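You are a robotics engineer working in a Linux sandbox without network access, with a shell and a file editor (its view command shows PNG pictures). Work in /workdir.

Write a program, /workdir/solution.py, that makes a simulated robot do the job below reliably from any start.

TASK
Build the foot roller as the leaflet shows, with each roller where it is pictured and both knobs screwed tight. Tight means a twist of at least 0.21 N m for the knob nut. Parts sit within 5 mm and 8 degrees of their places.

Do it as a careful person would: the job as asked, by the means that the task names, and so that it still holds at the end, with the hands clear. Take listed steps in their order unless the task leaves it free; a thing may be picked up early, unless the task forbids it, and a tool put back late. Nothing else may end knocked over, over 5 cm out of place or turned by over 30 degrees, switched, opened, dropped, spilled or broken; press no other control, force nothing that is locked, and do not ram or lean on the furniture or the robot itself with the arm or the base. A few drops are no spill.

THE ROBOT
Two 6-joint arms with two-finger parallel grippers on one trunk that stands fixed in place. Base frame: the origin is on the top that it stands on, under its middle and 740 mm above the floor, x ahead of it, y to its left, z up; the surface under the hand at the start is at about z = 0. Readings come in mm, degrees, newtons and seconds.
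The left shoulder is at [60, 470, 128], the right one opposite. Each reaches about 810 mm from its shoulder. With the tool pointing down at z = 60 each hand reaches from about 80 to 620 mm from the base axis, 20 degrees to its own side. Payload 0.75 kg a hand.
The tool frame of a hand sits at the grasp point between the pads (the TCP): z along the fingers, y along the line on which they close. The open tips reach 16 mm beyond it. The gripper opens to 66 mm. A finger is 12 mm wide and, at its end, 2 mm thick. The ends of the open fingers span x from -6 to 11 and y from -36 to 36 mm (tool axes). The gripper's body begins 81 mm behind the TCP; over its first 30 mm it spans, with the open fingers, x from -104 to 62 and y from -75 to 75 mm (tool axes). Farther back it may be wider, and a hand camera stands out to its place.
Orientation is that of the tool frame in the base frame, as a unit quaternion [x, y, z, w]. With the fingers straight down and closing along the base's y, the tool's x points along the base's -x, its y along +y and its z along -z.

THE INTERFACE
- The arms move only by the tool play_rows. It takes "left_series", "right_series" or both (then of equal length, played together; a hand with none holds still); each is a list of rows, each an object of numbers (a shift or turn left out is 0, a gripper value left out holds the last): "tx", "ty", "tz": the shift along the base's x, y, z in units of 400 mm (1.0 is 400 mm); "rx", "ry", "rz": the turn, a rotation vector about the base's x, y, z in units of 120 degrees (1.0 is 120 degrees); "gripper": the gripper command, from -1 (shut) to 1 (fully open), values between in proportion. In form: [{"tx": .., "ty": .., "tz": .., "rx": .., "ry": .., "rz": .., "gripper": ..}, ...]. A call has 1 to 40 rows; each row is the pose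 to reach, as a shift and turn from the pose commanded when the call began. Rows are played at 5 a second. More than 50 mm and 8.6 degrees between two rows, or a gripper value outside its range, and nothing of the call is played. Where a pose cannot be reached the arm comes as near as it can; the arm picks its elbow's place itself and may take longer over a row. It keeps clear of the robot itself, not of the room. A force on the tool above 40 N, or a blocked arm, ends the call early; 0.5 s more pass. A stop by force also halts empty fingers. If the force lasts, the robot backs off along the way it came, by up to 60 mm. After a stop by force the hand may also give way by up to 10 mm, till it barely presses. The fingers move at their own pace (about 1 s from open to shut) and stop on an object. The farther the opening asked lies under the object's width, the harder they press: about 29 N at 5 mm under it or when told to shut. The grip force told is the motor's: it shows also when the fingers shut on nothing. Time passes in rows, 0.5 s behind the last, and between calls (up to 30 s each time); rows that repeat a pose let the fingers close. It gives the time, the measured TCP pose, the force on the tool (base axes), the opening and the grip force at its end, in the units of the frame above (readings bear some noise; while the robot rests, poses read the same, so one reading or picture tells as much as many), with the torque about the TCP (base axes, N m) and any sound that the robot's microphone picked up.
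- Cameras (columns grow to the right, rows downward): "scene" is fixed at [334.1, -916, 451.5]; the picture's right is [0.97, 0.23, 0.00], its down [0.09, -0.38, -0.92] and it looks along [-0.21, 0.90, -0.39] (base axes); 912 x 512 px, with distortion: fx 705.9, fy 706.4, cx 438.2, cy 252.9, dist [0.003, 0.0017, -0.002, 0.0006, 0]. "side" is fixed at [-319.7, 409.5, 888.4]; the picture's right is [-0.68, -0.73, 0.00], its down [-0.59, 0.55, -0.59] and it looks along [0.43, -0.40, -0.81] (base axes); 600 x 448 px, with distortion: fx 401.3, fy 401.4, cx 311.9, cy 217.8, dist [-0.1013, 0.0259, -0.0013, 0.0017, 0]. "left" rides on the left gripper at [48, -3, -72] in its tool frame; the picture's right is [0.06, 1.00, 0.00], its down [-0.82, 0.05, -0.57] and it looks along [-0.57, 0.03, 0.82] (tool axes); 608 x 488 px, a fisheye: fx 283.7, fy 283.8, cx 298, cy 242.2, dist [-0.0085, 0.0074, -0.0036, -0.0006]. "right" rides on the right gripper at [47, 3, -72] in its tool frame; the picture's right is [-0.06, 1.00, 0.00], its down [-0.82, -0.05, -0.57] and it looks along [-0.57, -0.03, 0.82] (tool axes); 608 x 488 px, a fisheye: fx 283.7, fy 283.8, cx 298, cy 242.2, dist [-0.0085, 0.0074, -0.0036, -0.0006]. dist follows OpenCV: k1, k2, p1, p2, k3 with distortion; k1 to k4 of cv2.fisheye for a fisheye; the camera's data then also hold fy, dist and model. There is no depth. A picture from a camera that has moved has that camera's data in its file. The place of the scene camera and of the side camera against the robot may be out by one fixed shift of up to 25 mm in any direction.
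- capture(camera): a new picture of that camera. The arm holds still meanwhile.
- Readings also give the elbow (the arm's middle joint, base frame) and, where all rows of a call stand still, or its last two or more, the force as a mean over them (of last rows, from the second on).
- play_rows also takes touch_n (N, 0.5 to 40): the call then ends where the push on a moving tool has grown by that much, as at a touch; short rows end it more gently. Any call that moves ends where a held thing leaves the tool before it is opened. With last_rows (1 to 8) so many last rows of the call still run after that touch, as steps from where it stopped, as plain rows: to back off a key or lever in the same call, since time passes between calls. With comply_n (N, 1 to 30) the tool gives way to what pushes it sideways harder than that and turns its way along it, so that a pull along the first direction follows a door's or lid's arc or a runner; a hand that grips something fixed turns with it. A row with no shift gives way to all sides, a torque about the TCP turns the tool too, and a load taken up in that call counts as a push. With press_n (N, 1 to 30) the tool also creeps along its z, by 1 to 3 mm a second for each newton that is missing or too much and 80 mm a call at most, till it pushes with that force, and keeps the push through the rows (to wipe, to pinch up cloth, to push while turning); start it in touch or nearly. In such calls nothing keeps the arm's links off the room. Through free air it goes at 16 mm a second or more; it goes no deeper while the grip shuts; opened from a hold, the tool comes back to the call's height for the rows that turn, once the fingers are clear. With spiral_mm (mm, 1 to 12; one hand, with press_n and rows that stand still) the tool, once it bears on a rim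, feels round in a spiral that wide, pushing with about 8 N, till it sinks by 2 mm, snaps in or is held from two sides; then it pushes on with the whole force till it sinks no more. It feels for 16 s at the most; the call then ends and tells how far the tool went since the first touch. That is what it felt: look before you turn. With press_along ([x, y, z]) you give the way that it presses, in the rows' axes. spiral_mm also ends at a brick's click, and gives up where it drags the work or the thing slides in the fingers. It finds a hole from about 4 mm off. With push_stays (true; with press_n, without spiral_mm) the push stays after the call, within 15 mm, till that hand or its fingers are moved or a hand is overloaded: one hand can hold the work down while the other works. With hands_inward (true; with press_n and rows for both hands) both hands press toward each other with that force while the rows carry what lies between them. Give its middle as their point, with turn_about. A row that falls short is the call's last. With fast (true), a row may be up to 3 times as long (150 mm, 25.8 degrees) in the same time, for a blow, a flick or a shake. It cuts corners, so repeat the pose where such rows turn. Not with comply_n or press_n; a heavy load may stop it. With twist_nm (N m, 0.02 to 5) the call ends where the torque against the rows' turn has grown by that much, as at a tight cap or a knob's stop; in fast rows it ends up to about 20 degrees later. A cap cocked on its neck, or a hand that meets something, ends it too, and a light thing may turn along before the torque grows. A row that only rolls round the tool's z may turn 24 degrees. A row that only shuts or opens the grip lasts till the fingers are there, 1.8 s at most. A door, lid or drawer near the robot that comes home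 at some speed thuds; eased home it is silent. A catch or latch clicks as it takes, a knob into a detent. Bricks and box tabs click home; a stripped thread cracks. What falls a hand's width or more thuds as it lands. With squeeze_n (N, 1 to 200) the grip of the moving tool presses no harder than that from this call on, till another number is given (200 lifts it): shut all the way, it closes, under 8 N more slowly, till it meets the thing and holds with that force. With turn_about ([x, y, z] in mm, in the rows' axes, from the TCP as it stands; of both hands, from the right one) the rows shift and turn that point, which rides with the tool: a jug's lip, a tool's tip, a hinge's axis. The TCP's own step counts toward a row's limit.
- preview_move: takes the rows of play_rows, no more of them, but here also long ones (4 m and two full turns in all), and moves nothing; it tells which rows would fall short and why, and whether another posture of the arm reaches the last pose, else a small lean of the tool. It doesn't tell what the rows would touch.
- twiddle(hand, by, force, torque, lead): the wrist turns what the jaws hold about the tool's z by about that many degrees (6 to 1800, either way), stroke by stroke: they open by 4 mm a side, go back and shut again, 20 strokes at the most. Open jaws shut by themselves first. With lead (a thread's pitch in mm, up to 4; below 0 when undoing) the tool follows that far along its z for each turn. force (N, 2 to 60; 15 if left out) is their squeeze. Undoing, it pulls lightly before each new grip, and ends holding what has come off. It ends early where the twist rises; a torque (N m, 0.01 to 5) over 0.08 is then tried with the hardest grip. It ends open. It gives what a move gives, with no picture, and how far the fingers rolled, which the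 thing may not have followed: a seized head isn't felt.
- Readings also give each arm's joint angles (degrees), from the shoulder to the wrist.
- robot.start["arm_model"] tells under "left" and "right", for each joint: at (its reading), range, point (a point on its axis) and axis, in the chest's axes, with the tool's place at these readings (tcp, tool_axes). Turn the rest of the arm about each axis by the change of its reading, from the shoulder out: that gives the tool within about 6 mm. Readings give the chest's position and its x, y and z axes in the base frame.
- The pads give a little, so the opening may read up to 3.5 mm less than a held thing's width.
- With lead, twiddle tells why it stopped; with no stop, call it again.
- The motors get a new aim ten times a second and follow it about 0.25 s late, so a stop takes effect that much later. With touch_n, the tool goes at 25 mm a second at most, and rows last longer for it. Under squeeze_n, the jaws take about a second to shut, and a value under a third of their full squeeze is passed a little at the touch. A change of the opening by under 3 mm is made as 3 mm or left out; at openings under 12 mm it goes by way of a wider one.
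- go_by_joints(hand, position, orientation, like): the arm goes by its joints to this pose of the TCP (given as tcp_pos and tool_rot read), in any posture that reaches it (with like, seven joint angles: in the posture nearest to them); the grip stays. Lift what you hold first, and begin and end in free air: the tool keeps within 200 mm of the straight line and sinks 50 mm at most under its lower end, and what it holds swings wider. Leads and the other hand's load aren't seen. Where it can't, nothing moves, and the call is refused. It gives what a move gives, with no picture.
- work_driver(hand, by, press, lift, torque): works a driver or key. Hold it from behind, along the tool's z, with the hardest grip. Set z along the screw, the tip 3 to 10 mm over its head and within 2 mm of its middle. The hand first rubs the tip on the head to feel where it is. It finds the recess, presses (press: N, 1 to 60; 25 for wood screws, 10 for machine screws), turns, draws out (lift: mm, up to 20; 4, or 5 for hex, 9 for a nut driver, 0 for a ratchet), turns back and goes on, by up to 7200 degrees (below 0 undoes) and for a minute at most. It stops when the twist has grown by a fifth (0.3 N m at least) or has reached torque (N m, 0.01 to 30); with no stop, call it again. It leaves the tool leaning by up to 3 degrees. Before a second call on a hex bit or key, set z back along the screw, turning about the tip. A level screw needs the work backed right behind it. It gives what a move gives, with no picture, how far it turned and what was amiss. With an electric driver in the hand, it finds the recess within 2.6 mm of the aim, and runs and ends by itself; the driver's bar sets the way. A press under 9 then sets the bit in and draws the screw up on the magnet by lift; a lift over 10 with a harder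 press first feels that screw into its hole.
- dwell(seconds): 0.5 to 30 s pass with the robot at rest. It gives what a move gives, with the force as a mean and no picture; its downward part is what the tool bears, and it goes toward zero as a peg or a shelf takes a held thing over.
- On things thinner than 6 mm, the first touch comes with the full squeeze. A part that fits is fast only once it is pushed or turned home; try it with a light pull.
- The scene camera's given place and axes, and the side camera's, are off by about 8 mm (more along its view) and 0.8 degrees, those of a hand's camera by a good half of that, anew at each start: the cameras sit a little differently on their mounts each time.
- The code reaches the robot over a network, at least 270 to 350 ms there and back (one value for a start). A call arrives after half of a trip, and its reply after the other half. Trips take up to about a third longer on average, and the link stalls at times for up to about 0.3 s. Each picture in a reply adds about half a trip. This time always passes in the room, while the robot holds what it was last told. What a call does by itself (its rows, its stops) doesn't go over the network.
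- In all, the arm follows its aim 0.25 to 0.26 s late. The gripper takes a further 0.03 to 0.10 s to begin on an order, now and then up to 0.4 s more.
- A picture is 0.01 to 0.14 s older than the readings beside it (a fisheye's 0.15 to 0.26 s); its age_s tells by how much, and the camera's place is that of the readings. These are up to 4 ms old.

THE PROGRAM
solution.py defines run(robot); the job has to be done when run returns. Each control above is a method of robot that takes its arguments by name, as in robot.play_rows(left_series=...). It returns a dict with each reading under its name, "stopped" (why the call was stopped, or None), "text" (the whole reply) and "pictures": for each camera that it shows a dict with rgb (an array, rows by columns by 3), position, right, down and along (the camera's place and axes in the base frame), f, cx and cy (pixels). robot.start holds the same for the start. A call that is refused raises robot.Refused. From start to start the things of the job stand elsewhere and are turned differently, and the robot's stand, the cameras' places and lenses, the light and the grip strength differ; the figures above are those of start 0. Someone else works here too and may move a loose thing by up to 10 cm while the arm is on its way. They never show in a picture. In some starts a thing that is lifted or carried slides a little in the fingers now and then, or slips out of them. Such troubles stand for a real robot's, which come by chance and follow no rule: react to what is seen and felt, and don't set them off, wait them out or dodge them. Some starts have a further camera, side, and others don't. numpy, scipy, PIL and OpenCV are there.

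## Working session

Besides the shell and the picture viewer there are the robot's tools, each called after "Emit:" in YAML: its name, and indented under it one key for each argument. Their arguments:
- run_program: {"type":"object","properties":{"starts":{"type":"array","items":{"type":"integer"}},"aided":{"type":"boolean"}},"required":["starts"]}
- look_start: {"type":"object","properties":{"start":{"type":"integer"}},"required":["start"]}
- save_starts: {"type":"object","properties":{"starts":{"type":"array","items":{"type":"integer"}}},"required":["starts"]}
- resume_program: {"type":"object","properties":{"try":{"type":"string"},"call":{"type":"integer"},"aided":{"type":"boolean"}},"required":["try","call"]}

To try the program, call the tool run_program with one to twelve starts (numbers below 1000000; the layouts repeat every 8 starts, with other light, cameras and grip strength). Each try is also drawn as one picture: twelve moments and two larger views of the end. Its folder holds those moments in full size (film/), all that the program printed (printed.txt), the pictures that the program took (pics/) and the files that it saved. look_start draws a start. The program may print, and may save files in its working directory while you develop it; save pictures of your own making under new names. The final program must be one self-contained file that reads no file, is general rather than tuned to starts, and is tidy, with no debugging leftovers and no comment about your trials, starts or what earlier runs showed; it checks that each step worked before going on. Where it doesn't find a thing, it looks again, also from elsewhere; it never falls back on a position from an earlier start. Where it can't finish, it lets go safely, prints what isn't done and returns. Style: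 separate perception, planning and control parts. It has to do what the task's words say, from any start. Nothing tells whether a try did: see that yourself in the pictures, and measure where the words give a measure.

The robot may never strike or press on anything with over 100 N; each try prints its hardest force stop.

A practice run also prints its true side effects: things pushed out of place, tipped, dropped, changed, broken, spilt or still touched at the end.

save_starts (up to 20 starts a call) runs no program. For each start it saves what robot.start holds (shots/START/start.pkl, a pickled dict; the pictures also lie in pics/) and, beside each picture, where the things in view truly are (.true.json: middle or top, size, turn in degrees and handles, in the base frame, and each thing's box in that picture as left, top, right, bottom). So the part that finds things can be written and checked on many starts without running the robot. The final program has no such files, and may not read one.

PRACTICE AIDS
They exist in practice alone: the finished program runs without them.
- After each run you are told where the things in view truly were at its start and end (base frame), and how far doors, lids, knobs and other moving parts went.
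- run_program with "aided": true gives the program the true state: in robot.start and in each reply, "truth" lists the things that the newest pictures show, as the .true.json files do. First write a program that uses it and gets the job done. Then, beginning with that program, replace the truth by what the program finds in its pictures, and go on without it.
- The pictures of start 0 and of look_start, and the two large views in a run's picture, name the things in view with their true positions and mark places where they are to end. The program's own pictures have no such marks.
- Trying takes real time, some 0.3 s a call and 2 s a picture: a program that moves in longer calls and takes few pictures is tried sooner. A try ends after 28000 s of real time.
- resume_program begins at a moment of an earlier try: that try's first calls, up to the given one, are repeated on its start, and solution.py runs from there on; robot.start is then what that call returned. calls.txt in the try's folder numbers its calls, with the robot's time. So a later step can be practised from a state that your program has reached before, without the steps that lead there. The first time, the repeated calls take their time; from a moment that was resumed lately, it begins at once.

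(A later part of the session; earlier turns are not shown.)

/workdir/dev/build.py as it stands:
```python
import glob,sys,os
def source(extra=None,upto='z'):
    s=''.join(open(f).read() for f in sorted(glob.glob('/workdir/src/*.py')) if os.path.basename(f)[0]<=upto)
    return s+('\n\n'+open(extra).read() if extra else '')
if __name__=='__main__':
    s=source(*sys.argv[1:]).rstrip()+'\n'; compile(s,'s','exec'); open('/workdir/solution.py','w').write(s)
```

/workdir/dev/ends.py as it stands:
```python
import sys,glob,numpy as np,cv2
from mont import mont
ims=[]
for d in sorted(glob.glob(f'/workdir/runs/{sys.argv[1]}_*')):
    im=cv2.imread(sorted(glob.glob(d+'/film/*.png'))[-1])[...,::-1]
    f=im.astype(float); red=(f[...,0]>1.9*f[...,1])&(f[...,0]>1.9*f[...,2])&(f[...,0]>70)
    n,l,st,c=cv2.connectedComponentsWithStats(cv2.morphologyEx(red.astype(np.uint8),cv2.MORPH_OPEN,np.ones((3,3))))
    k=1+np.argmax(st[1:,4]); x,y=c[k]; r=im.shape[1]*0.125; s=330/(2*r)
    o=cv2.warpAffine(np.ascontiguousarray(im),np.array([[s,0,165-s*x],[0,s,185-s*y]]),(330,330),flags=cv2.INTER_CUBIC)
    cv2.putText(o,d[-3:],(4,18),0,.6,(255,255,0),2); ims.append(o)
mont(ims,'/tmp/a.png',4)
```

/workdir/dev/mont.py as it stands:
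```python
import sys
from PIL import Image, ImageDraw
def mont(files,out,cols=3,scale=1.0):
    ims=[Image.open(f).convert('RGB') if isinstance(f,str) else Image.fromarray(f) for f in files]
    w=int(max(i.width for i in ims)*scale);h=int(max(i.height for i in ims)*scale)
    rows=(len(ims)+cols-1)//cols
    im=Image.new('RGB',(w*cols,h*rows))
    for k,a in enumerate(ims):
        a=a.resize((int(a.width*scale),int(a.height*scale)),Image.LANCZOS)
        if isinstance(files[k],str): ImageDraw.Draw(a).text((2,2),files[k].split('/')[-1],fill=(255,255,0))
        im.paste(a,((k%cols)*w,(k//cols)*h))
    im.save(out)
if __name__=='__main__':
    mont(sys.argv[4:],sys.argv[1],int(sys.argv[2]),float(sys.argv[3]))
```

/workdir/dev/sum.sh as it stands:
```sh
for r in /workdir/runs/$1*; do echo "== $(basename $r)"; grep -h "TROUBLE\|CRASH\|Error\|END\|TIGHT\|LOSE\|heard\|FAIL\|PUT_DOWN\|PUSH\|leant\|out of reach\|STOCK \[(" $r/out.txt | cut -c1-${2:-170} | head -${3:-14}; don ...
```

```bash
cd /workdir/dev; sh sum.sh 032 150; for r in ../runs/032_*; do echo "== $r"; awk '/FILL .* knob nut/{p=1} p' $r/out.txt | grep "wiggle miss" -A1 | grep miss| cut -c1-130 | head -9; done; python3 ends.py 032
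```

```text
== 032_start168
#577 1196s  TIGHT 0.49
#727 1492s  TIGHT 0.46
#738 1517s END 16 cpu 89
== 032_start169
#67 178s  PUT_DOWN
#270 599s  PUT_DOWN
#620 1312s  TIGHT 0.51
#775 1608s  TIGHT 0.45
#786 1634s END 16 cpu 95
== 032_start170
#70 180s  PUT_DOWN
#600 1255s  TIGHT 0.49
#615 1285s    track knob nut FAIL 0.06/73 [ 277.3  -50.6    0.0 -150.4    0.0] d [-0.0 -0.2  0.0] 
#615 1285s TROUBLE the knob nut is not where it was
#646 1376s   STOCK [('knob nut', array([275.0,  34.5,   1.7, -26.9,   0.0]), '')] missing []
#787 1649s  TIGHT 0.51
#798 1674s END 16 cpu 91
== 032_start171
#572 1203s  TIGHT 0.48
#722 1491s  TIGHT 0.44
#733 1518s END 16 cpu 83
== 032_start172
#69 173s  PUT_DOWN
#632 1294s  TIGHT 0.44
#783 1585s  TIGHT 0.45
#794 1610s END 16 cpu 83
== 032_start173
#616 1279s  TIGHT 0.44
#764 1570s  TIGHT 0.45
#775 1596s END 16 cpu 82
== 032_start174
#562 1216s  TIGHT 0.47
#709 1516s  TIGHT 0.48
#721 1544s END 16 cpu 78
== 032_start175
#608 1268s  TIGHT 0.45
#765 1573s  TIGHT 0.47
#776 1599s END 16 cpu 79
== 032_start176
#308 639s     play_rows left hand out of reach, approached as far as the arm can: row 1 (row 1: the arm would meet the robot's body; short by 4.0 mm a
#591 1223s  TIGHT 0.45
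#743 1527s  TIGHT 0.49
#754 1553s END 16 cpu 85
== 032_start177
#67 180s  PUT_DOWN
#237 542s  PUT_DOWN
#331 742s    track knob nut FAIL 0.06/15 [ 224.1 -199.2    0.0   30.0    0.0] d [-0.0 -0.2 -0.0] 
#331 742s   LOSE knob nut [ 224.1 -199.2    0.0   30.0    0.0]
#606 1336s  TIGHT 0.45
#616 1356s TROUBLE no knob nut can be fetched
#617 1356s    track_seated knob nut FAIL 0.14/78 [190.5 -77.2 156.5 -87.1   0.0] d [ 1.0  1.3 -4.2] 
#619 1363s    track_seated knob nut FAIL 0.11/43 [190.2 -78.0 156.5 -87.1   0.0] d [ 1.4  0.3 -3.6] 
#621 1372s    track_seated knob nut FAIL 0.26/43 [190.2 -77.6 156.5 -87.1   0.0] d [-0.6  0.1  0.2] 
#633 1403s   STOCK [('knob nut', array([ 281.6, -128.4,   -0.9,   21.8,    0.0]), '')] missing []
#778 1701s  TIGHT 0.48
#789 1726s END 16 cpu 113
== 032_start178
#69 181s  PUT_DOWN
#619 1312s  TIGHT 0.44
#768 1608s  TIGHT 0.44
#779 1634s END 16 cpu 80
== 032_start179
#576 1210s  TIGHT 0.46
#720 1496s  TIGHT 0.45
#731 1522s END 16 cpu 83
== ../runs/032_start168
#464 982s    wiggle miss [ 0.5 -0.0  1.5 -0.2 -0.1  0.4] F [-0.2  1.2  0.4] foot [176.6  75.0 158.3]
#465 984s    move miss [ 0.1  0.3 -0.8  0.1  0.1  0.4] F [ 0.2  4.3 -2.9] foot [176.1  75.5 157.0] 
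#606 1266s    wiggle miss [-1.2  0.1  0.5  0.3 -0.1 -0.1] F [1.3 5.1 1.8] foot [ 148.9 -114.4  157.3]
#607 1267s    move miss [-1.1  0.1 -0.6 -0.1  0.0 -0.1] F [-0.9 -2.6 -0.4] foot [ 149.0 -114.5  157.2] 
== ../runs/032_start169
#510 1104s    wiggle miss [ 0.6  0.0  1.4 -0.2 -0.1 -0.3] F [-0.7  1.8  8.2] foot [180.4 116.5 157.0]
#511 1106s    move miss [ 0.6  0.0  0.5 -0.2 -0.1 -0.3] F [-0.4  3.6 -1.0] foot [180.4 116.5 157.1] 
#654 1380s    wiggle miss [ 0.5 -0.0  1.8  0.2  0.0 -0.5] F [1.4 3.2 0.9] foot [191.6 -76.9 157.4]
#655 1381s    move miss [ 0.5 -0.0  0.9  0.3 -0.0 -0.3] F [1.3 0.3 8.0] foot [191.5 -76.8 157.5] 
== ../runs/032_start170
#489 1039s    wiggle miss [ 0.1 -0.5  1.9  0.2  0.1 -0.1] F [1.4 1.8 0.0] foot [ 188.3 -113.8  159.2]
#490 1041s    move miss [ 0.1 -0.3  0.5  0.1  0.0 -0.1] F [-1.0 -4.6  0.0] foot [ 188.4 -113.6  158.8] 
#668 1427s    wiggle miss [ 0.7 -0.0  0.9 -0.2 -0.2 -0.0] F [ 1.9 -0.3  7.5] foot [166.2  79.2 158.2]
#669 1428s    move miss [-0.2 -0.1  0.0  0.1 -0.3 -0.2] F [0.4 2.2 0.3] foot [165.4  79.3 158.4] 
== ../runs/032_start171
#459 982s    wiggle miss [-0.7  0.1  1.5 -0.2 -0.0 -0.1] F [-0.7  4.0  7.7] foot [188.4 103.0 157.1]
#460 984s    move miss [-0.5  0.2  0.6  0.0  0.0  0.3] F [-1.5  2.7 -2.9] foot [188.6 103.2 157.1] 
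#605 1266s    wiggle miss [-0.5 -0.1  2.5  0.4  0.0  0.2] F [0.5 3.6 2.6] foot [120.1 -77.5 158.1]
#606 1268s    move miss [-0.5 -0.0  1.7  0.1  0.1 -0.1] F [-0.2 -3.2  1.9] foot [120.1 -77.5 158.3] 
== ../runs/032_start172
#521 1081s    wiggle miss [-0.7  1.1  1.5 -0.1 -0.1  0.0] F [-1.0  2.1  4.3] foot [171.1 121.2 157.2]
#522 1083s    move miss [-0.5  1.2  0.5 -0.1  0.0  0.0] F [-1.7  1.9  0.1] foot [171.3 121.2 157.3] 
#660 1354s    wiggle miss [ 0.0 -0.7  2.2  0.2 -0.0 -0.1] F [ 1.7  1.9 -3.6] foot [184.0 -73.9 158.0]
#661 1356s    move miss [ 0.4 -0.3  1.1  0.1 -0.2  0.2] F [-1.2 -4.6  0.0] foot [184.5 -73.5 157.8] 
== ../runs/032_start173
#500 1055s    wiggle miss [ 0.3  1.0  2.1  0.3 -0.1  0.1] F [2.0 4.4 2.3] foot [ 190.2 -100.9  158.0]
#501 1056s    move miss [ 0.2  0.7  1.1  0.4 -0.1  0.1] F [2.1 7.0 6.1] foot [ 190.2 -101.2  158.0] 
#645 1345s    wiggle miss [-0.7 -1.3  4.2 -0.7 -0.1 -0.1] F [-2.2  4.2  6.3] foot [163.8  88.8 160.1]
#646 1347s    move miss [-0.7 -1.3  3.2 -0.7 -0.1 -0.2] F [-0.6 -4.5 10.9] foot [163.8  88.8 160.1] 
== ../runs/032_start174
#449 993s    wiggle miss [-0.7 -0.3  1.8 -0.3 -0.1  0.0] F [-1.1  2.5 14.8] foot [180.8 166.5 159.4]
#450 995s    move miss [-0.7 -0.3  0.8 -0.3 -0.1  0.0] F [-1.4  1.3  1.9] foot [180.8 166.5 159.4] 
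#591 1284s    wiggle miss [-0.3 -0.5  1.4 -0.0  0.1 -0.1] F [ 0.1  2.8 10.1] foot [179.1 -27.8 159.0]
#592 1286s    move miss [-0.5 -0.2  0.3 -0.0  0.1 -0.1] F [ 0.4 -5.9 -0.5] foot [178.9 -27.5 158.9] 
== ../runs/032_start175
#493 1049s    wiggle miss [ 0.5 -1.9  1.2 -0.3 -0.1  0.1] F [-0.8  4.6  6.0] foot [197.5 100.8 158.0]
#494 1051s    move miss [-0.2 -1.7  0.1 -0.2 -0.0  0.1] F [ 1.2 -2.3 -0.1] foot [196.8 101.0 157.9] 
#639 1336s    wiggle miss [ 0.6 -0.7  0.9  0.4 -0.1  0.1] F [2.0 4.9 3.8] foot [187.4 -92.7 157.7]
#640 1337s    move miss [ 0.1 -0.7  0.0  0.2 -0.2  0.2] F [ 0.7 -1.4 -2.2] foot [187.0 -92.7 157.8] 
== ../runs/032_start176
#475 1004s    wiggle miss [-1.2 -0.1  1.9 -0.4 -0.0 -0.3] F [-1.9  4.6  9.4] foot [175.4  75.8 157.8]
#476 1005s    move miss [-1.4 -0.2  0.9 -0.1  0.0 -0.2] F [-2.7  3.5  0.8] foot [175.2  75.8 157.7] 
#620 1293s    wiggle miss [-0.5  1.1  1.5  0.1 -0.1 -0.1] F [2.8 4.5 0.0] foot [ 151.0 -115.0  157.3]
#621 1295s    move miss [-0.7  0.9  0.9  0.2  0.1  0.0] F [1.2 3.7 0.1] foot [ 150.7 -115.1  157.8] 
== ../runs/032_start177
#493 1118s    wiggle miss [-0.3  0.4  1.4 -0.2 -0.1 -0.1] F [0.3 0.2 8.7] foot [180.5 116.6 156.4]
#494 1119s    move miss [-0.3  0.4  0.4 -0.2  0.0 -0.2] F [-1.2  1.2 -3.3] foot [180.4 116.6 156.4] 
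#653 1458s    wiggle miss [-0.2  0.2  1.7  0.2 -0.2  0.3] F [ 0.1  4.3 -0.3] foot [190.1 -77.2 156.7]
#654 1460s    move miss [0.2 0.2 0.9 0.1 0.0 0.1] F [-0.9 -3.3 -0.3] foot [190.4 -77.3 156.9] 
== ../runs/032_start178
#498 1081s    wiggle miss [-0.2  0.4  0.8  0.1  0.1  0.1] F [1.5 2.5 1.9] foot [ 187.8 -112.1  157.7]
#499 1082s    move miss [-0.4  0.3 -0.2  0.2  0.1  0.1] F [2.2 4.9 0.9] foot [ 187.6 -112.1  157.7] 
#651 1381s    wiggle miss [ 0.5 -0.5  0.6  0.2 -0.0 -0.1] F [-0.3  2.3  7.3] foot [167.9  79.2 157.5]
#652 1383s    move miss [ 0.4 -0.5 -0.5  0.0 -0.0 -0.1] F [ 2.4 -3.4  0.4] foot [167.8  79.2 157.4] 
== ../runs/032_start179
#459 996s    wiggle miss [ 0.1  1.2  2.0 -0.4  0.0  0.1] F [-0.8  4.0  6.8] foot [187.9 103.5 156.7]
#460 997s    move miss [ 0.1  1.1  1.1 -0.1  0.0  0.2] F [-1.6  5.6 -0.8] foot [188.0 103.5 156.7] 
#605 1270s    wiggle miss [-0.7  0.6  2.7  0.6  0.0 -0.2] F [0.8 3.4 2.2] foot [119.1 -76.6 157.4]
#606 1271s    move miss [ 0.5  0.4  1.6  0.3  0.2 -0.2] F [-0.4  0.4 -0.6] foot [120.3 -76.9 157.2] 
```

View /tmp/a.png

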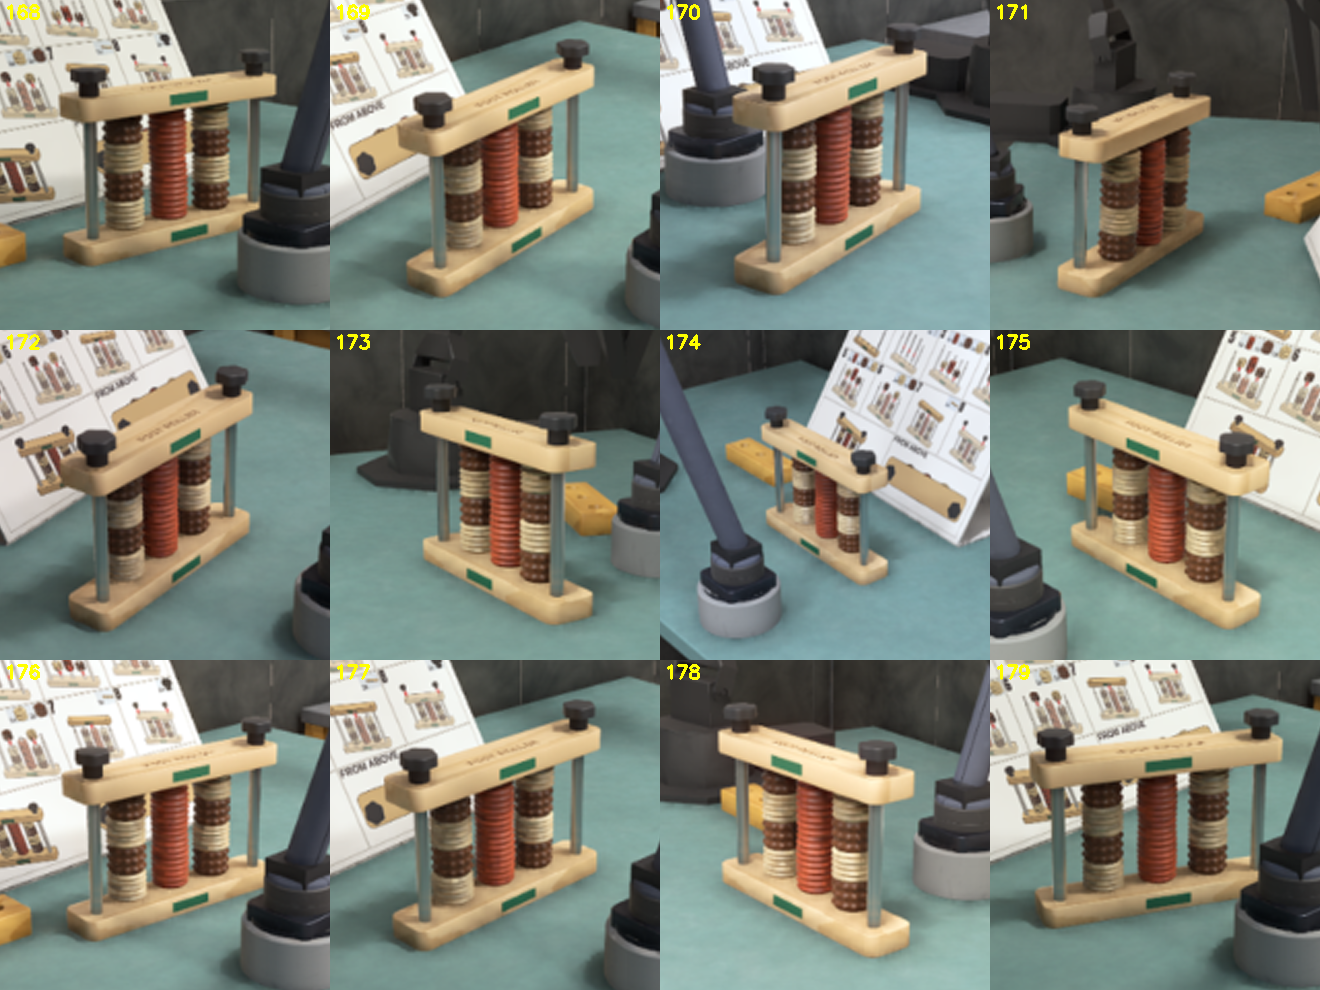

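```bash
cd /workdir/dev; python3 build.py; python3 unused.py; awk 'length>120{print FILENAME": "FNR}' ../solution.py; wc -l ../solution.py; grep -n -i "open(\|pickle\|truth\|debug\|todo\|trial\b\|start [0-9]\|earlier\|print(" ../solution.py; python3 -m pyflakes ../solution.py 2>&1 | head; sed -n 1,40p ../solution.py; diff solution_029.py ../solution.py; rm -rf ../src_032; cp -r ../src ../src_032; cp ../solution.py solution_033.py
```

```text
undefined []
never loaded []
attrs never read ['worth']
2390 ../solution.py
2362:                print(f"{place.name}: {trouble}")
2388:            print(f"Stopped: {trouble}")
2390:    print("Not done: " + ", ".join(undone) if undone else "The foot roller is built and both knobs are tight.")
python3.13: No module named pyflakes
"""Builds the foot roller: axles, rollers, top cheek and knob nuts, in the leaflet's order.

Lengths are in mm and angles in degrees.  Poses are 4 x 4 matrices in the base frame.
"""
import itertools
from collections import Counter
from contextlib import contextmanager
from dataclasses import dataclass, replace
from functools import cached_property

import cv2
import numpy as np
from scipy import ndimage, sparse
from scipy.sparse.csgraph import connected_components, dijkstra
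from scipy.spatial.transform import Rotation

# ======================================================================================
# Geometry
# ======================================================================================

UP = np.array([0.0, 0.0, 1.0])
inv = np.linalg.inv
norm = np.linalg.norm


def shift(x, y, z):
    pose = np.eye(4)
    pose[:3, 3] = x, y, z
    return pose


def turn(axis, angle):
    """Turn about the x, y or z axis (0, 1 or 2)."""
    c, s = np.cos(np.radians(angle)), np.sin(np.radians(angle))
    i, j = (axis + 1) % 3, (axis + 2) % 3
    pose = np.eye(4)
    pose[i, i], pose[i, j], pose[j, i], pose[j, j] = c, -s, s, c
    return pose


1141c1141,1143
<             if rival.evidence > best.evidence + 2:
---
>             # A nut's outline changes little with a swing, so it fits passably even at a wrong one.
>             doubtful = thing.kind is NUT and any(swings) and rival.support < best.support + 0.06
>             if rival.evidence > best.evidence + 2 and not doubtful:
1143c1145
<             if best.support > 0.55:
---
>             if best.support > (0.75 if thing.kind is NUT else 0.55):
1410,1411c1412,1415
< def badly_held(kind, grip):
<     """Whether a cheek is held off its middle, or has swung so far that it hides the frame."""
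---
> def badly_held(kind, grip, first_grip):
>     """Whether a nut has swung since it was taken, or a cheek is held off its middle or so as to hide the frame."""
>     if kind is NUT:
>         return abs(lean_of(grip) - lean_of(first_grip)) > 8
1633c1637
<         self.load = self.grip = None
---
>         self.load = self.grip = self.first_grip = None
1989c1993
<         arm.load, arm.grip, thing.carrier = thing, grip, arm.body
---
>         arm.load, arm.grip, arm.first_grip, thing.carrier = thing, grip, grip, arm.body
2037c2041,2042
< NUDGES = ((0, 0), (0, 0), (0, 2.5), (0, -2.5), (2.5, 0), (-2.5, 0))
---
> NUDGES = np.array([(0, 0), (0, 0), (0, 1), (0, -1), (1, 0), (-1, 0)])
> WIGGLES = {CHEEK: (9, 2.0), NUT: (7.5, 1.2)}  # how far past the mouth, and how wide
2138a2144,2148
>     def give_back(self, place, reason):
>         """Put the held part down, so that the next attempt takes it anew."""
>         self.put_down(self.spot(place))
>         raise Trouble(f"the {place.name} {reason}")
> 
2143,2145c2153,2154
<             if badly_held(place.kind, arm.grip):
<                 self.put_down(self.spot(place))
<                 raise Trouble(f"the {place.name} has shifted in the fingers")
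---
>             if badly_held(place.kind, arm.grip, arm.first_grip):
>                 self.give_back(place, "has shifted in the fingers")
2195c2204,2205
<         if place.kind is CHEEK:
---
>         if place.kind in WIGGLES:
>             way, width = WIGGLES[place.kind]
2197c2207
<             arm.wiggle(self.target(place, spin, mouth - 9, nudge))
---
>             arm.wiggle(self.target(place, spin, mouth - way, nudge), width)
2225,2226c2235
<             self.put_down(self.spot(place))
<             raise Trouble(f"the {place.name} does not go down over the axles")
---
>             self.give_back(place, "does not go down over the axles")
2232c2241,2242
<             delivery, nudge = self.approach(place), NUDGES[place.misses % len(NUDGES)]
---
>             delivery = self.approach(place)
>             nudge = NUDGES[place.misses % len(NUDGES)] * (1.2 if place.kind is NUT else 2.5)
2250a2261,2263
>             if place.kind is NUT and place.misses % 2 == 0:
>                 with self.trying(delivery.pose):
>                     self.give_back(place, "misses its stud and may have swung in the fingers")
```

Emit:
run_program:
  starts: [5180,5181,5182,5183,5184,5185,5186,5187,73188,73189,73190,73191]

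```text
start 5180: the program ran to its end; ended at 1857 s after 889 calls; force stops 0; side effects: none; picture: runs/033_start5180/film.png
truly, at the start (base frame, mm): roller frame middle [188.0, 21.0, 82.0], turned -86.0 degrees; axle middle [363.0, 259.0, 73.0], turned -126.0 degrees; axle middle [337.0, 222.0, 73.0], turned -126.0 degrees; axle middle [310.0, 184.0, 73.0], turned -126.0 degrees; ribbed roller middle [26.0, 184.0, 14.0], turned -68.0 degrees; knobbed roller middle [87.0, -109.0, 14.0], turned -105.0 degrees; knobbed roller middle [63.0, -186.0, 14.0], turned -123.0 degrees; ribbed roller middle [30.0, 258.0, 14.0], turned -78.0 degrees; ribbed roller middle [295.0, 55.0, 14.0], turned -59.0 degrees; knobbed roller middle [151.0, -177.0, 14.0], turned -102.0 degrees; knobbed roller middle [157.0, -253.0, 14.0], turned -69.0 degrees; ribbed roller middle [214.0, 207.0, 14.0], turned -103.0 degrees; long roller middle [157.0, 360.0, 27.0], turned -119.0 degrees; long roller middle [149.0, -368.0, 27.0], turned -104.0 degrees; top cheek middle [231.0, -260.0, 10.0], turned -94.0 degrees; knob nut middle [73.0, 116.0, 13.0], turned -59.0 degrees
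truly, at the end (base frame, mm): roller frame middle [185.0, 27.0, 82.0], turned -86.0 degrees; axle middle [197.0, -24.0, 73.0], turned -128.0 degrees; axle middle [194.0, 28.0, 73.0], turned -130.0 degrees; axle middle [190.0, 80.0, 73.0], turned -163.0 degrees; ribbed roller middle [197.0, -25.0, 61.0], turned -75.0 degrees; knobbed roller middle [190.0, 79.0, 115.0], turned 58.0 degrees; knobbed roller middle [197.0, -25.0, 88.0], turned -117.0 degrees; ribbed roller middle [197.0, -25.0, 115.0], turned -71.0 degrees; ribbed roller middle [190.0, 79.0, 88.0], turned -86.0 degrees; knobbed roller middle [197.0, -25.0, 34.0], turned -84.0 degrees; knobbed roller middle [189.0, 80.0, 61.0], turned -47.0 degrees; ribbed roller middle [190.0, 79.0, 34.0], turned -143.0 degrees; long roller middle [193.0, 27.0, 47.0], turned 4.0 degrees; long roller middle [193.0, 28.0, 101.0], turned 154.0 degrees; top cheek middle [185.0, 28.0, 141.0], turned -86.0 degrees; knob nut middle [172.0, 124.0, 164.0], turned -98.0 degrees
knobbed roller of step 4: the knobbed roller slipped out of the fingers
knobbed roller of step 6: the knobbed roller slipped out of the fingers
knobbed roller of step 6: the right arm was stopped: stopped in row 1 (right hand): the held thing left the tool; the commanded pose is now the measured one
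The foot roller is built and both knobs are tight.

start 5181: the program ran to its end; ended at 1556 s after 743 calls; force stops 0; side effects: none; picture: runs/033_start5181/film.png
truly, at the start (base frame, mm): roller frame middle [170.0, -9.0, 82.0], turned 100.0 degrees; axle middle [-20.0, -223.0, 73.0], turned 78.0 degrees; axle middle [-11.0, -178.0, 73.0], turned 78.0 degrees; axle middle [-1.0, -133.0, 73.0], turned 78.0 degrees; ribbed roller middle [252.0, -128.0, 14.0], turned 68.0 degrees; knobbed roller middle [235.0, 187.0, 14.0], turned 76.0 degrees; knobbed roller middle [331.0, 193.0, 14.0], turned 122.0 degrees; ribbed roller middle [204.0, -226.0, 14.0], turned 104.0 degrees; ribbed roller middle [69.0, -107.0, 14.0], turned 71.0 degrees; knobbed roller middle [152.0, 159.0, 14.0], turned 90.0 degrees; knobbed roller middle [139.0, 232.0, 14.0], turned 114.0 degrees; ribbed roller middle [81.0, -271.0, 14.0], turned 94.0 degrees; long roller middle [261.0, -329.0, 27.0], turned 60.0 degrees; long roller middle [236.0, 313.0, 27.0], turned 62.0 degrees; top cheek middle [-2.0, 230.0, 10.0], turned 75.0 degrees; knob nut middle [282.0, -63.0, 13.0], turned 129.0 degrees
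truly, at the end (base frame, mm): roller frame middle [171.0, -9.0, 82.0], turned 98.0 degrees; axle middle [155.0, 41.0, 73.0], turned 52.0 degrees; axle middle [162.0, -11.0, 73.0], turned 53.0 degrees; axle middle [170.0, -62.0, 73.0], turned -37.0 degrees; ribbed roller middle [155.0, 41.0, 115.0], turned 61.0 degrees; knobbed roller middle [154.0, 41.0, 88.0], turned 55.0 degrees; knobbed roller middle [170.0, -63.0, 115.0], turned 85.0 degrees; ribbed roller middle [155.0, 41.0, 61.0], turned 128.0 degrees; ribbed roller middle [169.0, -62.0, 88.0], turned 109.0 degrees; knobbed roller middle [170.0, -63.0, 61.0], turned 83.0 degrees; knobbed roller middle [155.0, 41.0, 34.0], turned 121.0 degrees; ribbed roller middle [170.0, -62.0, 34.0], turned 84.0 degrees; long roller middle [163.0, -11.0, 47.0], turned 129.0 degrees; long roller middle [163.0, -10.0, 101.0], turned 26.0 degrees; top cheek middle [171.0, -9.0, 141.0], turned 99.0 degrees; knob nut middle [191.0, -105.0, 164.0], turned 146.0 degrees
The foot roller is built and both knobs are tight.

start 5182: the program ran to its end; ended at 1575 s after 756 calls; force stops 0; side effects: none; picture: runs/033_start5182/film.png
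truly, at the start (base frame, mm): roller frame middle [183.0, 72.0, 82.0], turned -91.0 degrees; axle middle [267.0, 389.0, 73.0], turned -91.0 degrees; axle middle [266.0, 343.0, 73.0], turned -91.0 degrees; axle middle [266.0, 297.0, 73.0], turned -91.0 degrees; ribbed roller middle [-22.0, 168.0, 14.0], turned -113.0 degrees; knobbed roller middle [100.0, 23.0, 14.0], turned -58.0 degrees; knobbed roller middle [91.0, -107.0, 14.0], turned -122.0 degrees; ribbed roller middle [76.0, 345.0, 14.0], turned -110.0 degrees; ribbed roller middle [163.0, 231.0, 14.0], turned -107.0 degrees; knobbed roller middle [175.0, -93.0, 14.0], turned -83.0 degrees; knobbed roller middle [166.0, -174.0, 14.0], turned -103.0 degrees; ribbed roller middle [185.0, 296.0, 14.0], turned -68.0 degrees; long roller middle [234.0, 458.0, 27.0], turned -113.0 degrees; long roller middle [58.0, -243.0, 27.0], turned -70.0 degrees; top cheek middle [262.0, -185.0, 10.0], turned -86.0 degrees; knob nut middle [58.0, 155.0, 13.0], turned -108.0 degrees
truly, at the end (base frame, mm): roller frame middle [179.0, 69.0, 82.0], turned -93.0 degrees; axle middle [188.0, 69.0, 73.0], turned -138.0 degrees; axle middle [191.0, 120.0, 73.0], turned -124.0 degrees; axle middle [184.0, 17.0, 73.0], turned -91.0 degrees; ribbed roller middle [190.0, 120.0, 88.0], turned -102.0 degrees; knobbed roller middle [191.0, 120.0, 61.0], turned 42.0 degrees; knobbed roller middle [184.0, 16.0, 34.0], turned -140.0 degrees; ribbed roller middle [185.0, 16.0, 115.0], turned 23.0 degrees; ribbed roller middle [184.0, 16.0, 61.0], turned -155.0 degrees; knobbed roller middle [185.0, 17.0, 88.0], turned -73.0 degrees; knobbed roller middle [191.0, 120.0, 115.0], turned -107.0 degrees; ribbed roller middle [191.0, 121.0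, 34.0], turned -111.0 degrees; long roller middle [188.0, 68.0, 47.0], turned 165.0 degrees; long roller middle [187.0, 68.0, 101.0], turned -72.0 degrees; top cheek middle [178.0, 70.0, 141.0], turned -93.0 degrees; knob nut middle [178.0, 166.0, 164.0], turned -105.0 degrees
The foot roller is built and both knobs are tight.

start 5183: the program ran to its end; ended at 1763 s after 822 calls; force stops 0; side effects: none; picture: runs/033_start5183/film.png
truly, at the start (base frame, mm): roller frame middle [194.0, 5.0, 82.0], turned -92.0 degrees; axle middle [286.0, 194.0, 73.0], turned -89.0 degrees; axle middle [287.0, 148.0, 73.0], turned -89.0 degrees; axle middle [288.0, 102.0, 73.0], turned -89.0 degrees; ribbed roller middle [34.0, 199.0, 14.0], turned -93.0 degrees; knobbed roller middle [49.0, -114.0, 14.0], turned -53.0 degrees; knobbed roller middle [51.0, -253.0, 14.0], turned -112.0 degrees; ribbed roller middle [64.0, 278.0, 14.0], turned -74.0 degrees; ribbed roller middle [112.0, 155.0, 14.0], turned -79.0 degrees; knobbed roller middle [289.0, -62.0, 14.0], turned -72.0 degrees; knobbed roller middle [158.0, -214.0, 14.0], turned -70.0 degrees; ribbed roller middle [177.0, 229.0, 14.0], turned -107.0 degrees; long roller middle [250.0, 354.0, 27.0], turned -93.0 degrees; long roller middle [70.0, -322.0, 27.0], turned -64.0 degrees; top cheek middle [248.0, -280.0, 10.0], turned -94.0 degrees; knob nut middle [27.0, 92.0, 13.0], turned -84.0 degrees
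truly, at the end (base frame, mm): roller frame middle [192.0, 4.0, 82.0], turned -93.0 degrees; axle middle [204.0, 56.0, 73.0], turned -104.0 degrees; axle middle [201.0, 4.0, 73.0], turned -93.0 degrees; axle middle [199.0, -48.0, 73.0], turned -94.0 degrees; ribbed roller middle [204.0, 55.0, 88.0], turned -93.0 degrees; knobbed roller middle [203.0, 56.0, 61.0], turned -43.0 degrees; knobbed roller middle [204.0, 56.0, 115.0], turned -160.0 degrees; ribbed roller middle [199.0, -49.0, 115.0], turned 178.0 degrees; ribbed roller middle [199.0, -49.0, 61.0], turned -78.0 degrees; knobbed roller middle [199.0, -49.0, 34.0], turned -73.0 degrees; knobbed roller middle [199.0, -49.0, 88.0], turned -58.0 degrees; ribbed roller middle [203.0, 56.0, 34.0], turned -141.0 degrees; long roller middle [201.0, 4.0, 47.0], turned -137.0 degrees; long roller middle [201.0, 4.0, 101.0], turned 115.0 degrees; top cheek middle [193.0, 4.0, 141.0], turned -93.0 degrees; knob nut middle [191.0, 101.0, 164.0], turned -102.0 degrees
top cheek: the top cheek is not where it was
top cheek: the top cheek slipped out of the fingers
The foot roller is built and both knobs are tight.

start 5184: the program ran to its end; ended at 1579 s after 756 calls; force stops 0; side effects: none; picture: runs/033_start5184/film.png
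truly, at the start (base frame, mm): roller frame middle [173.0, -23.0, 82.0], turned -96.0 degrees; axle middle [246.0, 236.0, 73.0], turned -93.0 degrees; axle middle [243.0, 190.0, 73.0], turned -93.0 degrees; axle middle [241.0, 144.0, 73.0], turned -93.0 degrees; ribbed roller middle [10.0, 141.0, 14.0], turned -88.0 degrees; knobbed roller middle [-3.0, -111.0, 14.0], turned -110.0 degrees; knobbed roller middle [82.0, -229.0, 14.0], turned -119.0 degrees; ribbed roller middle [102.0, 240.0, 14.0], turned -54.0 degrees; ribbed roller middle [170.0, 184.0, 14.0], turned -79.0 degrees; knobbed roller middle [92.0, -164.0, 14.0], turned -81.0 degrees; knobbed roller middle [166.0, -262.0, 14.0], turned -77.0 degrees; ribbed roller middle [164.0, 285.0, 14.0], turned -89.0 degrees; long roller middle [43.0, 339.0, 27.0], turned -101.0 degrees; long roller middle [114.0, -348.0, 27.0], turned -71.0 degrees; top cheek middle [232.0, -293.0, 10.0], turned -92.0 degrees; knob nut middle [85.0, 124.0, 13.0], turned -99.0 degrees
truly, at the end (base frame, mm): roller frame middle [174.0, -26.0, 82.0], turned -97.0 degrees; axle middle [190.0, 24.0, 73.0], turned -111.0 degrees; axle middle [183.0, -27.0, 73.0], turned -96.0 degrees; axle middle [176.0, -79.0, 73.0], turned -97.0 degrees; ribbed roller middle [176.0, -79.0, 115.0], turned -52.0 degrees; knobbed roller middle [189.0, 25.0, 115.0], turned -134.0 degrees; knobbed roller middle [176.0, -78.0, 34.0], turned -113.0 degrees; ribbed roller middle [189.0, 24.0, 88.0], turned -76.0 degrees; ribbed roller middle [176.0, -79.0, 61.0], turned -83.0 degrees; knobbed roller middle [176.0, -79.0, 88.0], turned -89.0 degrees; knobbed roller middle [190.0, 24.0, 61.0], turned -71.0 degrees; ribbed roller middle [189.0, 24.0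, 34.0], turned -127.0 degrees; long roller middle [182.0, -27.0, 101.0], turned 54.0 degrees; long roller middle [183.0, -27.0, 47.0], turned 117.0 degrees; top cheek middle [173.0, -26.0, 141.0], turned -97.0 degrees; knob nut middle [181.0, 71.0, 164.0], turned -94.0 degrees
The foot roller is built and both knobs are tight.

start 5185: the program ran to its end; ended at 1683 s after 804 calls; force stops 0; side effects: none; picture: runs/033_start5185/film.png
truly, at the start (base frame, mm): roller frame middle [189.0, 16.0, 82.0], turned -87.0 degrees; axle middle [238.0, 339.0, 73.0], turned -98.0 degrees; axle middle [232.0, 294.0, 73.0], turned -98.0 degrees; axle middle [226.0, 248.0, 73.0], turned -98.0 degrees; ribbed roller middle [78.0, 128.0, 14.0], turned -73.0 degrees; knobbed roller middle [-2.0, -149.0, 14.0], turned -118.0 degrees; knobbed roller middle [35.0, -233.0, 14.0], turned -58.0 degrees; ribbed roller middle [-8.0, 230.0, 14.0], turned -88.0 degrees; ribbed roller middle [262.0, 82.0, 14.0], turned -77.0 degrees; knobbed roller middle [94.0, -118.0, 14.0], turned -103.0 degrees; knobbed roller middle [145.0, -241.0, 14.0], turned -78.0 degrees; ribbed roller middle [75.0, 195.0, 14.0], turned -129.0 degrees; long roller middle [140.0, 319.0, 27.0], turned -57.0 degrees; long roller middle [169.0, -348.0, 27.0], turned -63.0 degrees; top cheek middle [273.0, -295.0, 10.0], turned -109.0 degrees; knob nut middle [113.0, -35.0, 13.0], turned -118.0 degrees
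truly, at the end (base frame, mm): roller frame middle [189.0, 15.0, 82.0], turned -88.0 degrees; axle middle [198.0, 15.0, 73.0], turned -131.0 degrees; axle middle [196.0, 67.0, 73.0], turned -119.0 degrees; axle middle [199.0, -37.0, 73.0], turned -85.0 degrees; ribbed roller middle [196.0, 67.0, 34.0], turned -88.0 degrees; knobbed roller middle [199.0, -37.0, 34.0], turned -133.0 degrees; knobbed roller middle [196.0, 67.0, 115.0], turned -72.0 degrees; ribbed roller middle [197.0, 67.0, 88.0], turned -59.0 degrees; ribbed roller middle [199.0, -37.0, 115.0], turned -31.0 degrees; knobbed roller middle [196.0, 67.0, 61.0], turned -88.0 degrees; knobbed roller middle [199.0, -37.0, 88.0], turned -60.0 degrees; ribbed roller middle [199.0, -37.0, 61.0], turned -142.0 degrees; long roller middle [198.0, 15.0, 47.0], turned -74.0 degrees; long roller middle [198.0, 15.0, 101.0], turned -46.0 degrees; top cheek middle [189.0, 15.0, 141.0], turned -88.0 degrees; knob nut middle [186.0, -82.0, 163.0], turned 177.0 degrees
long roller of step 3: the long roller slipped out of the fingers
The foot roller is built and both knobs are tight.

start 5186: the program ran to its end; ended at 1534 s after 690 calls; force stops 0; side effects: none; picture: runs/033_start5186/film.png
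truly, at the start (base frame, mm): roller frame middle [165.0, -18.0, 82.0], turned 97.0 degrees; axle middle [71.0, -320.0, 73.0], turned 92.0 degrees; axle middle [70.0, -274.0, 73.0], turned 92.0 degrees; axle middle [69.0, -228.0, 73.0], turned 92.0 degrees; ribbed roller middle [256.0, -167.0, 14.0], turned 70.0 degrees; knobbed roller middle [289.0, 87.0, 14.0], turned 93.0 degrees; knobbed roller middle [223.0, 136.0, 14.0], turned 97.0 degrees; ribbed roller middle [270.0, -236.0, 14.0], turned 69.0 degrees; ribbed roller middle [3.0, -165.0, 14.0], turned 82.0 degrees; knobbed roller middle [145.0, 189.0, 14.0], turned 95.0 degrees; knobbed roller middle [171.0, 262.0, 14.0], turned 99.0 degrees; ribbed roller middle [181.0, -266.0, 14.0], turned 110.0 degrees; long roller middle [150.0, -343.0, 27.0], turned 81.0 degrees; long roller middle [176.0, 360.0, 27.0], turned 108.0 degrees; top cheek middle [52.0, 199.0, 10.0], turned 102.0 degrees; knob nut middle [243.0, -98.0, 13.0], turned 113.0 degrees
truly, at the end (base frame, mm): roller frame middle [166.0, -19.0, 82.0], turned 97.0 degrees; axle middle [151.0, 32.0, 73.0], turned 93.0 degrees; axle middle [157.0, -20.0, 73.0], turned 96.0 degrees; axle middle [164.0, -72.0, 73.0], turned -3.0 degrees; ribbed roller middle [151.0, 32.0, 115.0], turned 92.0 degrees; knobbed roller middle [164.0, -71.0, 61.0], turned 83.0 degrees; knobbed roller middle [151.0, 31.0, 88.0], turned 90.0 degrees; ribbed roller middle [164.0, -71.0, 88.0], turned 127.0 degrees; ribbed roller middle [164.0, -71.0, 34.0], turned 81.0 degrees; knobbed roller middle [151.0, 32.0, 34.0], turned 88.0 degrees; knobbed roller middle [164.0, -71.0, 115.0], turned 73.0 degrees; ribbed roller middle [151.0, 31.0, 61.0], turned 134.0 degrees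; long roller middle [158.0, -20.0, 47.0], turned 145.0 degrees; long roller middle [157.0, -19.0, 101.0], turned 85.0 degrees; top cheek middle [166.0, -19.0, 141.0], turned 97.0 degrees; knob nut middle [271.0, -52.0, 13.0], turned 47.0 degrees
right knob nut: no knob nut can be fetched
right knob nut: no knob nut can be fetched
right knob nut: no knob nut can be fetched
right knob nut: no knob nut can be fetched
right knob nut: no knob nut can be fetched
right knob nut: no knob nut can be fetched
right knob nut: no knob nut can be fetched
right knob nut: no knob nut can be fetched
Not done: right knob nut

start 5187: the program ran to its end; ended at 1487 s after 738 calls; force stops 0; side effects: none; picture: runs/033_start5187/film.png
truly, at the start (base frame, mm): roller frame middle [158.0, 7.0, 82.0], turned -111.0 degrees; axle middle [365.0, 258.0, 73.0], turned -120.0 degrees; axle middle [342.0, 218.0, 73.0], turned -120.0 degrees; axle middle [319.0, 178.0, 73.0], turned -120.0 degrees; ribbed roller middle [58.0, 176.0, 14.0], turned -101.0 degrees; knobbed roller middle [26.0, -177.0, 14.0], turned -77.0 degrees; knobbed roller middle [104.0, -277.0, 14.0], turned -89.0 degrees; ribbed roller middle [84.0, 286.0, 14.0], turned -92.0 degrees; ribbed roller middle [232.0, 171.0, 14.0], turned -84.0 degrees; knobbed roller middle [93.0, -185.0, 14.0], turned -115.0 degrees; knobbed roller middle [166.0, -213.0, 14.0], turned -90.0 degrees; ribbed roller middle [146.0, 269.0, 14.0], turned -122.0 degrees; long roller middle [221.0, 367.0, 27.0], turned -57.0 degrees; long roller middle [71.0, -347.0, 27.0], turned -86.0 degrees; top cheek middle [263.0, -290.0, 10.0], turned -97.0 degrees; knob nut middle [52.0, 96.0, 13.0], turned -72.0 degrees
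truly, at the end (base frame, mm): roller frame middle [158.0, 9.0, 82.0], turned -111.0 degrees; axle middle [148.0, -42.0, 73.0], turned -140.0 degrees; axle middle [167.0, 6.0, 73.0], turned -143.0 degrees; axle middle [185.0, 55.0, 73.0], turned -158.0 degrees; ribbed roller middle [186.0, 54.0, 88.0], turned -119.0 degrees; knobbed roller middle [186.0, 54.0, 61.0], turned -83.0 degrees; knobbed roller middle [147.0, -42.0, 34.0], turned -80.0 degrees; ribbed roller middle [147.0, -43.0, 115.0], turned 144.0 degrees; ribbed roller middle [148.0, -42.0, 61.0], turned -121.0 degrees; knobbed roller middle [147.0, -43.0, 88.0], turned -119.0 degrees; knobbed roller middle [186.0, 55.0, 115.0], turned -81.0 degrees; ribbed roller middle [185.0, 54.0, 34.0], turned 175.0 degrees; long roller middle [167.0, 7.0, 47.0], turned -128.0 degrees; long roller middle [166.0, 6.0, 101.0], turned 44.0 degrees; top cheek middle [159.0, 10.0, 141.0], turned -111.0 degrees; knob nut middle [188.0, 102.0, 164.0], turned -36.0 degrees
The foot roller is built and both knobs are tight.

start 73188: the program ran to its end; ended at 1593 s after 763 calls; force stops 0; side effects: none; picture: runs/033_start73188/film.png
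truly, at the start (base frame, mm): roller frame middle [188.0, 21.0, 82.0], turned -86.0 degrees; axle middle [363.0, 259.0, 73.0], turned -126.0 degrees; axle middle [337.0, 222.0, 73.0], turned -126.0 degrees; axle middle [310.0, 184.0, 73.0], turned -126.0 degrees; ribbed roller middle [26.0, 184.0, 14.0], turned -68.0 degrees; knobbed roller middle [87.0, -109.0, 14.0], turned -105.0 degrees; knobbed roller middle [63.0, -186.0, 14.0], turned -123.0 degrees; ribbed roller middle [30.0, 258.0, 14.0], turned -78.0 degrees; ribbed roller middle [295.0, 55.0, 14.0], turned -59.0 degrees; knobbed roller middle [151.0, -177.0, 14.0], turned -102.0 degrees; knobbed roller middle [157.0, -253.0, 14.0], turned -69.0 degrees; ribbed roller middle [214.0, 207.0, 14.0], turned -103.0 degrees; long roller middle [157.0, 360.0, 27.0], turned -119.0 degrees; long roller middle [149.0, -368.0, 27.0], turned -104.0 degrees; top cheek middle [231.0, -260.0, 10.0], turned -94.0 degrees; knob nut middle [73.0, 116.0, 13.0], turned -59.0 degrees
truly, at the end (base frame, mm): roller frame middle [187.0, 19.0, 82.0], turned -88.0 degrees; axle middle [198.0, -32.0, 73.0], turned -129.0 degrees; axle middle [196.0, 20.0, 73.0], turned -133.0 degrees; axle middle [194.0, 72.0, 73.0], turned -132.0 degrees; ribbed roller middle [198.0, -33.0, 115.0], turned -48.0 degrees; knobbed roller middle [194.0, 72.0, 61.0], turned -94.0 degrees; knobbed roller middle [194.0, 71.0, 115.0], turned -133.0 degrees; ribbed roller middle [193.0, 71.0, 88.0], turned -57.0 degrees; ribbed roller middle [194.0, 72.0, 34.0], turned -114.0 degrees; knobbed roller middle [198.0, -33.0, 34.0], turned -88.0 degrees; knobbed roller middle [198.0, -33.0, 88.0], turned -37.0 degrees; ribbed roller middle [198.0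, -33.0, 61.0], turned -146.0 degrees; long roller middle [195.0, 20.0, 47.0], turned -118.0 degrees; long roller middle [195.0, 19.0, 101.0], turned 153.0 degrees; top cheek middle [187.0, 19.0, 141.0], turned -88.0 degrees; knob nut middle [177.0, 116.0, 163.0], turned -102.0 degrees
The foot roller is built and both knobs are tight.

start 73189: the program ran to its end; ended at 1578 s after 770 calls; force stops 0; side effects: none; picture: runs/033_start73189/film.png
truly, at the start (base frame, mm): roller frame middle [170.0, -9.0, 82.0], turned 100.0 degrees; axle middle [-20.0, -223.0, 73.0], turned 78.0 degrees; axle middle [-11.0, -178.0, 73.0], turned 78.0 degrees; axle middle [-1.0, -133.0, 73.0], turned 78.0 degrees; ribbed roller middle [252.0, -128.0, 14.0], turned 68.0 degrees; knobbed roller middle [235.0, 187.0, 14.0], turned 77.0 degrees; knobbed roller middle [331.0, 193.0, 14.0], turned 122.0 degrees; ribbed roller middle [204.0, -226.0, 14.0], turned 104.0 degrees; ribbed roller middle [69.0, -107.0, 14.0], turned 71.0 degrees; knobbed roller middle [152.0, 159.0, 14.0], turned 90.0 degrees; knobbed roller middle [139.0, 232.0, 14.0], turned 114.0 degrees; ribbed roller middle [81.0, -271.0, 14.0], turned 94.0 degrees; long roller middle [261.0, -329.0, 27.0], turned 60.0 degrees; long roller middle [236.0, 313.0, 27.0], turned 62.0 degrees; top cheek middle [-2.0, 230.0, 10.0], turned 75.0 degrees; knob nut middle [282.0, -62.0, 13.0], turned 129.0 degrees
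truly, at the end (base frame, mm): roller frame middle [175.0, -11.0, 82.0], turned 99.0 degrees; axle middle [158.0, 39.0, 73.0], turned 53.0 degrees; axle middle [166.0, -12.0, 73.0], turned 53.0 degrees; axle middle [174.0, -64.0, 73.0], turned -82.0 degrees; ribbed roller middle [158.0, 40.0, 115.0], turned 49.0 degrees; knobbed roller middle [158.0, 40.0, 88.0], turned 57.0 degrees; knobbed roller middle [175.0, -64.0, 115.0], turned 87.0 degrees; ribbed roller middle [158.0, 40.0, 61.0], turned 129.0 degrees; ribbed roller middle [175.0, -63.0, 88.0], turned 110.0 degrees; knobbed roller middle [158.0, 40.0, 34.0], turned 68.0 degrees; knobbed roller middle [174.0, -64.0, 61.0], turned 121.0 degrees; ribbed roller middle [174.0, -63.0, 34.0], turned 85.0 degrees; long roller middle [166.0, -11.0, 47.0], turned 145.0 degrees; long roller middle [167.0, -12.0, 101.0], turned 26.0 degrees; top cheek middle [175.0, -11.0, 141.0], turned 99.0 degrees; knob nut middle [196.0, -105.0, 164.0], turned 158.0 degrees
left knob nut: the knob nut is not where it was
The foot roller is built and both knobs are tight.

start 73190: the program ran to its end; ended at 1518 s after 744 calls; force stops 0; side effects: none; picture: runs/033_start73190/film.png
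truly, at the start (base frame, mm): roller frame middle [183.0, 72.0, 82.0], turned -91.0 degrees; axle middle [267.0, 389.0, 73.0], turned -91.0 degrees; axle middle [266.0, 343.0, 73.0], turned -91.0 degrees; axle middle [266.0, 297.0, 73.0], turned -91.0 degrees; ribbed roller middle [-22.0, 168.0, 14.0], turned -113.0 degrees; knobbed roller middle [100.0, 23.0, 14.0], turned -58.0 degrees; knobbed roller middle [91.0, -107.0, 14.0], turned -122.0 degrees; ribbed roller middle [76.0, 345.0, 14.0], turned -110.0 degrees; ribbed roller middle [163.0, 231.0, 14.0], turned -107.0 degrees; knobbed roller middle [175.0, -93.0, 14.0], turned -83.0 degrees; knobbed roller middle [166.0, -174.0, 14.0], turned -103.0 degrees; ribbed roller middle [185.0, 296.0, 14.0], turned -68.0 degrees; long roller middle [234.0, 458.0, 27.0], turned -113.0 degrees; long roller middle [58.0, -243.0, 27.0], turned -70.0 degrees; top cheek middle [262.0, -185.0, 10.0], turned -86.0 degrees; knob nut middle [58.0, 155.0, 13.0], turned -108.0 degrees
truly, at the end (base frame, mm): roller frame middle [180.0, 72.0, 82.0], turned -91.0 degrees; axle middle [189.0, 72.0, 73.0], turned -136.0 degrees; axle middle [190.0, 124.0, 73.0], turned -123.0 degrees; axle middle [188.0, 20.0, 73.0], turned -89.0 degrees; ribbed roller middle [190.0, 124.0, 88.0], turned -99.0 degrees; knobbed roller middle [188.0, 20.0, 34.0], turned 30.0 degrees; knobbed roller middle [190.0, 124.0, 61.0], turned -105.0 degrees; ribbed roller middle [189.0, 20.0, 115.0], turned 10.0 degrees; ribbed roller middle [188.0, 20.0, 61.0], turned -147.0 degrees; knobbed roller middle [188.0, 20.0, 88.0], turned -100.0 degrees; knobbed roller middle [191.0, 124.0, 115.0], turned -119.0 degrees; ribbed roller middle [191.0, 124.0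, 34.0], turned -109.0 degrees; long roller middle [189.0, 72.0, 47.0], turned 166.0 degrees; long roller middle [189.0, 71.0, 101.0], turned -85.0 degrees; top cheek middle [180.0, 73.0, 141.0], turned -91.0 degrees; knob nut middle [177.0, 169.0, 164.0], turned -86.0 degrees
The foot roller is built and both knobs are tight.

start 73191: the program ran to its end; ended at 1626 s after 790 calls; force stops 0; side effects: none; picture: runs/033_start73191/film.png
truly, at the start (base frame, mm): roller frame middle [194.0, 5.0, 82.0], turned -92.0 degrees; axle middle [286.0, 194.0, 73.0], turned -89.0 degrees; axle middle [287.0, 148.0, 73.0], turned -89.0 degrees; axle middle [288.0, 102.0, 73.0], turned -89.0 degrees; ribbed roller middle [34.0, 199.0, 14.0], turned -93.0 degrees; knobbed roller middle [49.0, -114.0, 14.0], turned -53.0 degrees; knobbed roller middle [51.0, -253.0, 14.0], turned -112.0 degrees; ribbed roller middle [64.0, 278.0, 14.0], turned -74.0 degrees; ribbed roller middle [112.0, 155.0, 14.0], turned -79.0 degrees; knobbed roller middle [289.0, -62.0, 14.0], turned -72.0 degrees; knobbed roller middle [158.0, -214.0, 14.0], turned -70.0 degrees; ribbed roller middle [177.0, 229.0, 14.0], turned -107.0 degrees; long roller middle [250.0, 354.0, 27.0], turned -93.0 degrees; long roller middle [70.0, -322.0, 27.0], turned -64.0 degrees; top cheek middle [248.0, -280.0, 10.0], turned -94.0 degrees; knob nut middle [27.0, 92.0, 13.0], turned -84.0 degrees
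truly, at the end (base frame, mm): roller frame middle [195.0, 5.0, 82.0], turned -93.0 degrees; axle middle [206.0, 57.0, 73.0], turned -109.0 degrees; axle middle [203.0, 5.0, 73.0], turned -94.0 degrees; axle middle [201.0, -47.0, 73.0], turned -92.0 degrees; ribbed roller middle [206.0, 57.0, 88.0], turned -94.0 degrees; knobbed roller middle [206.0, 57.0, 61.0], turned -42.0 degrees; knobbed roller middle [205.0, 57.0, 115.0], turned -161.0 degrees; ribbed roller middle [201.0, -47.0, 115.0], turned 179.0 degrees; ribbed roller middle [201.0, -47.0, 61.0], turned -78.0 degrees; knobbed roller middle [201.0, -47.0, 34.0], turned -73.0 degrees; knobbed roller middle [200.0, -47.0, 88.0], turned -59.0 degrees; ribbed roller middle [206.0, 56.0, 34.0], turned -140.0 degrees; long roller middle [203.0, 5.0, 47.0], turned -139.0 degrees; long roller middle [203.0, 4.0, 101.0], turned 115.0 degrees; top cheek middle [194.0, 5.0, 141.0], turned -93.0 degrees; knob nut middle [194.0, 102.0, 164.0], turned -119.0 degrees
The foot roller is built and both knobs are tight.
```

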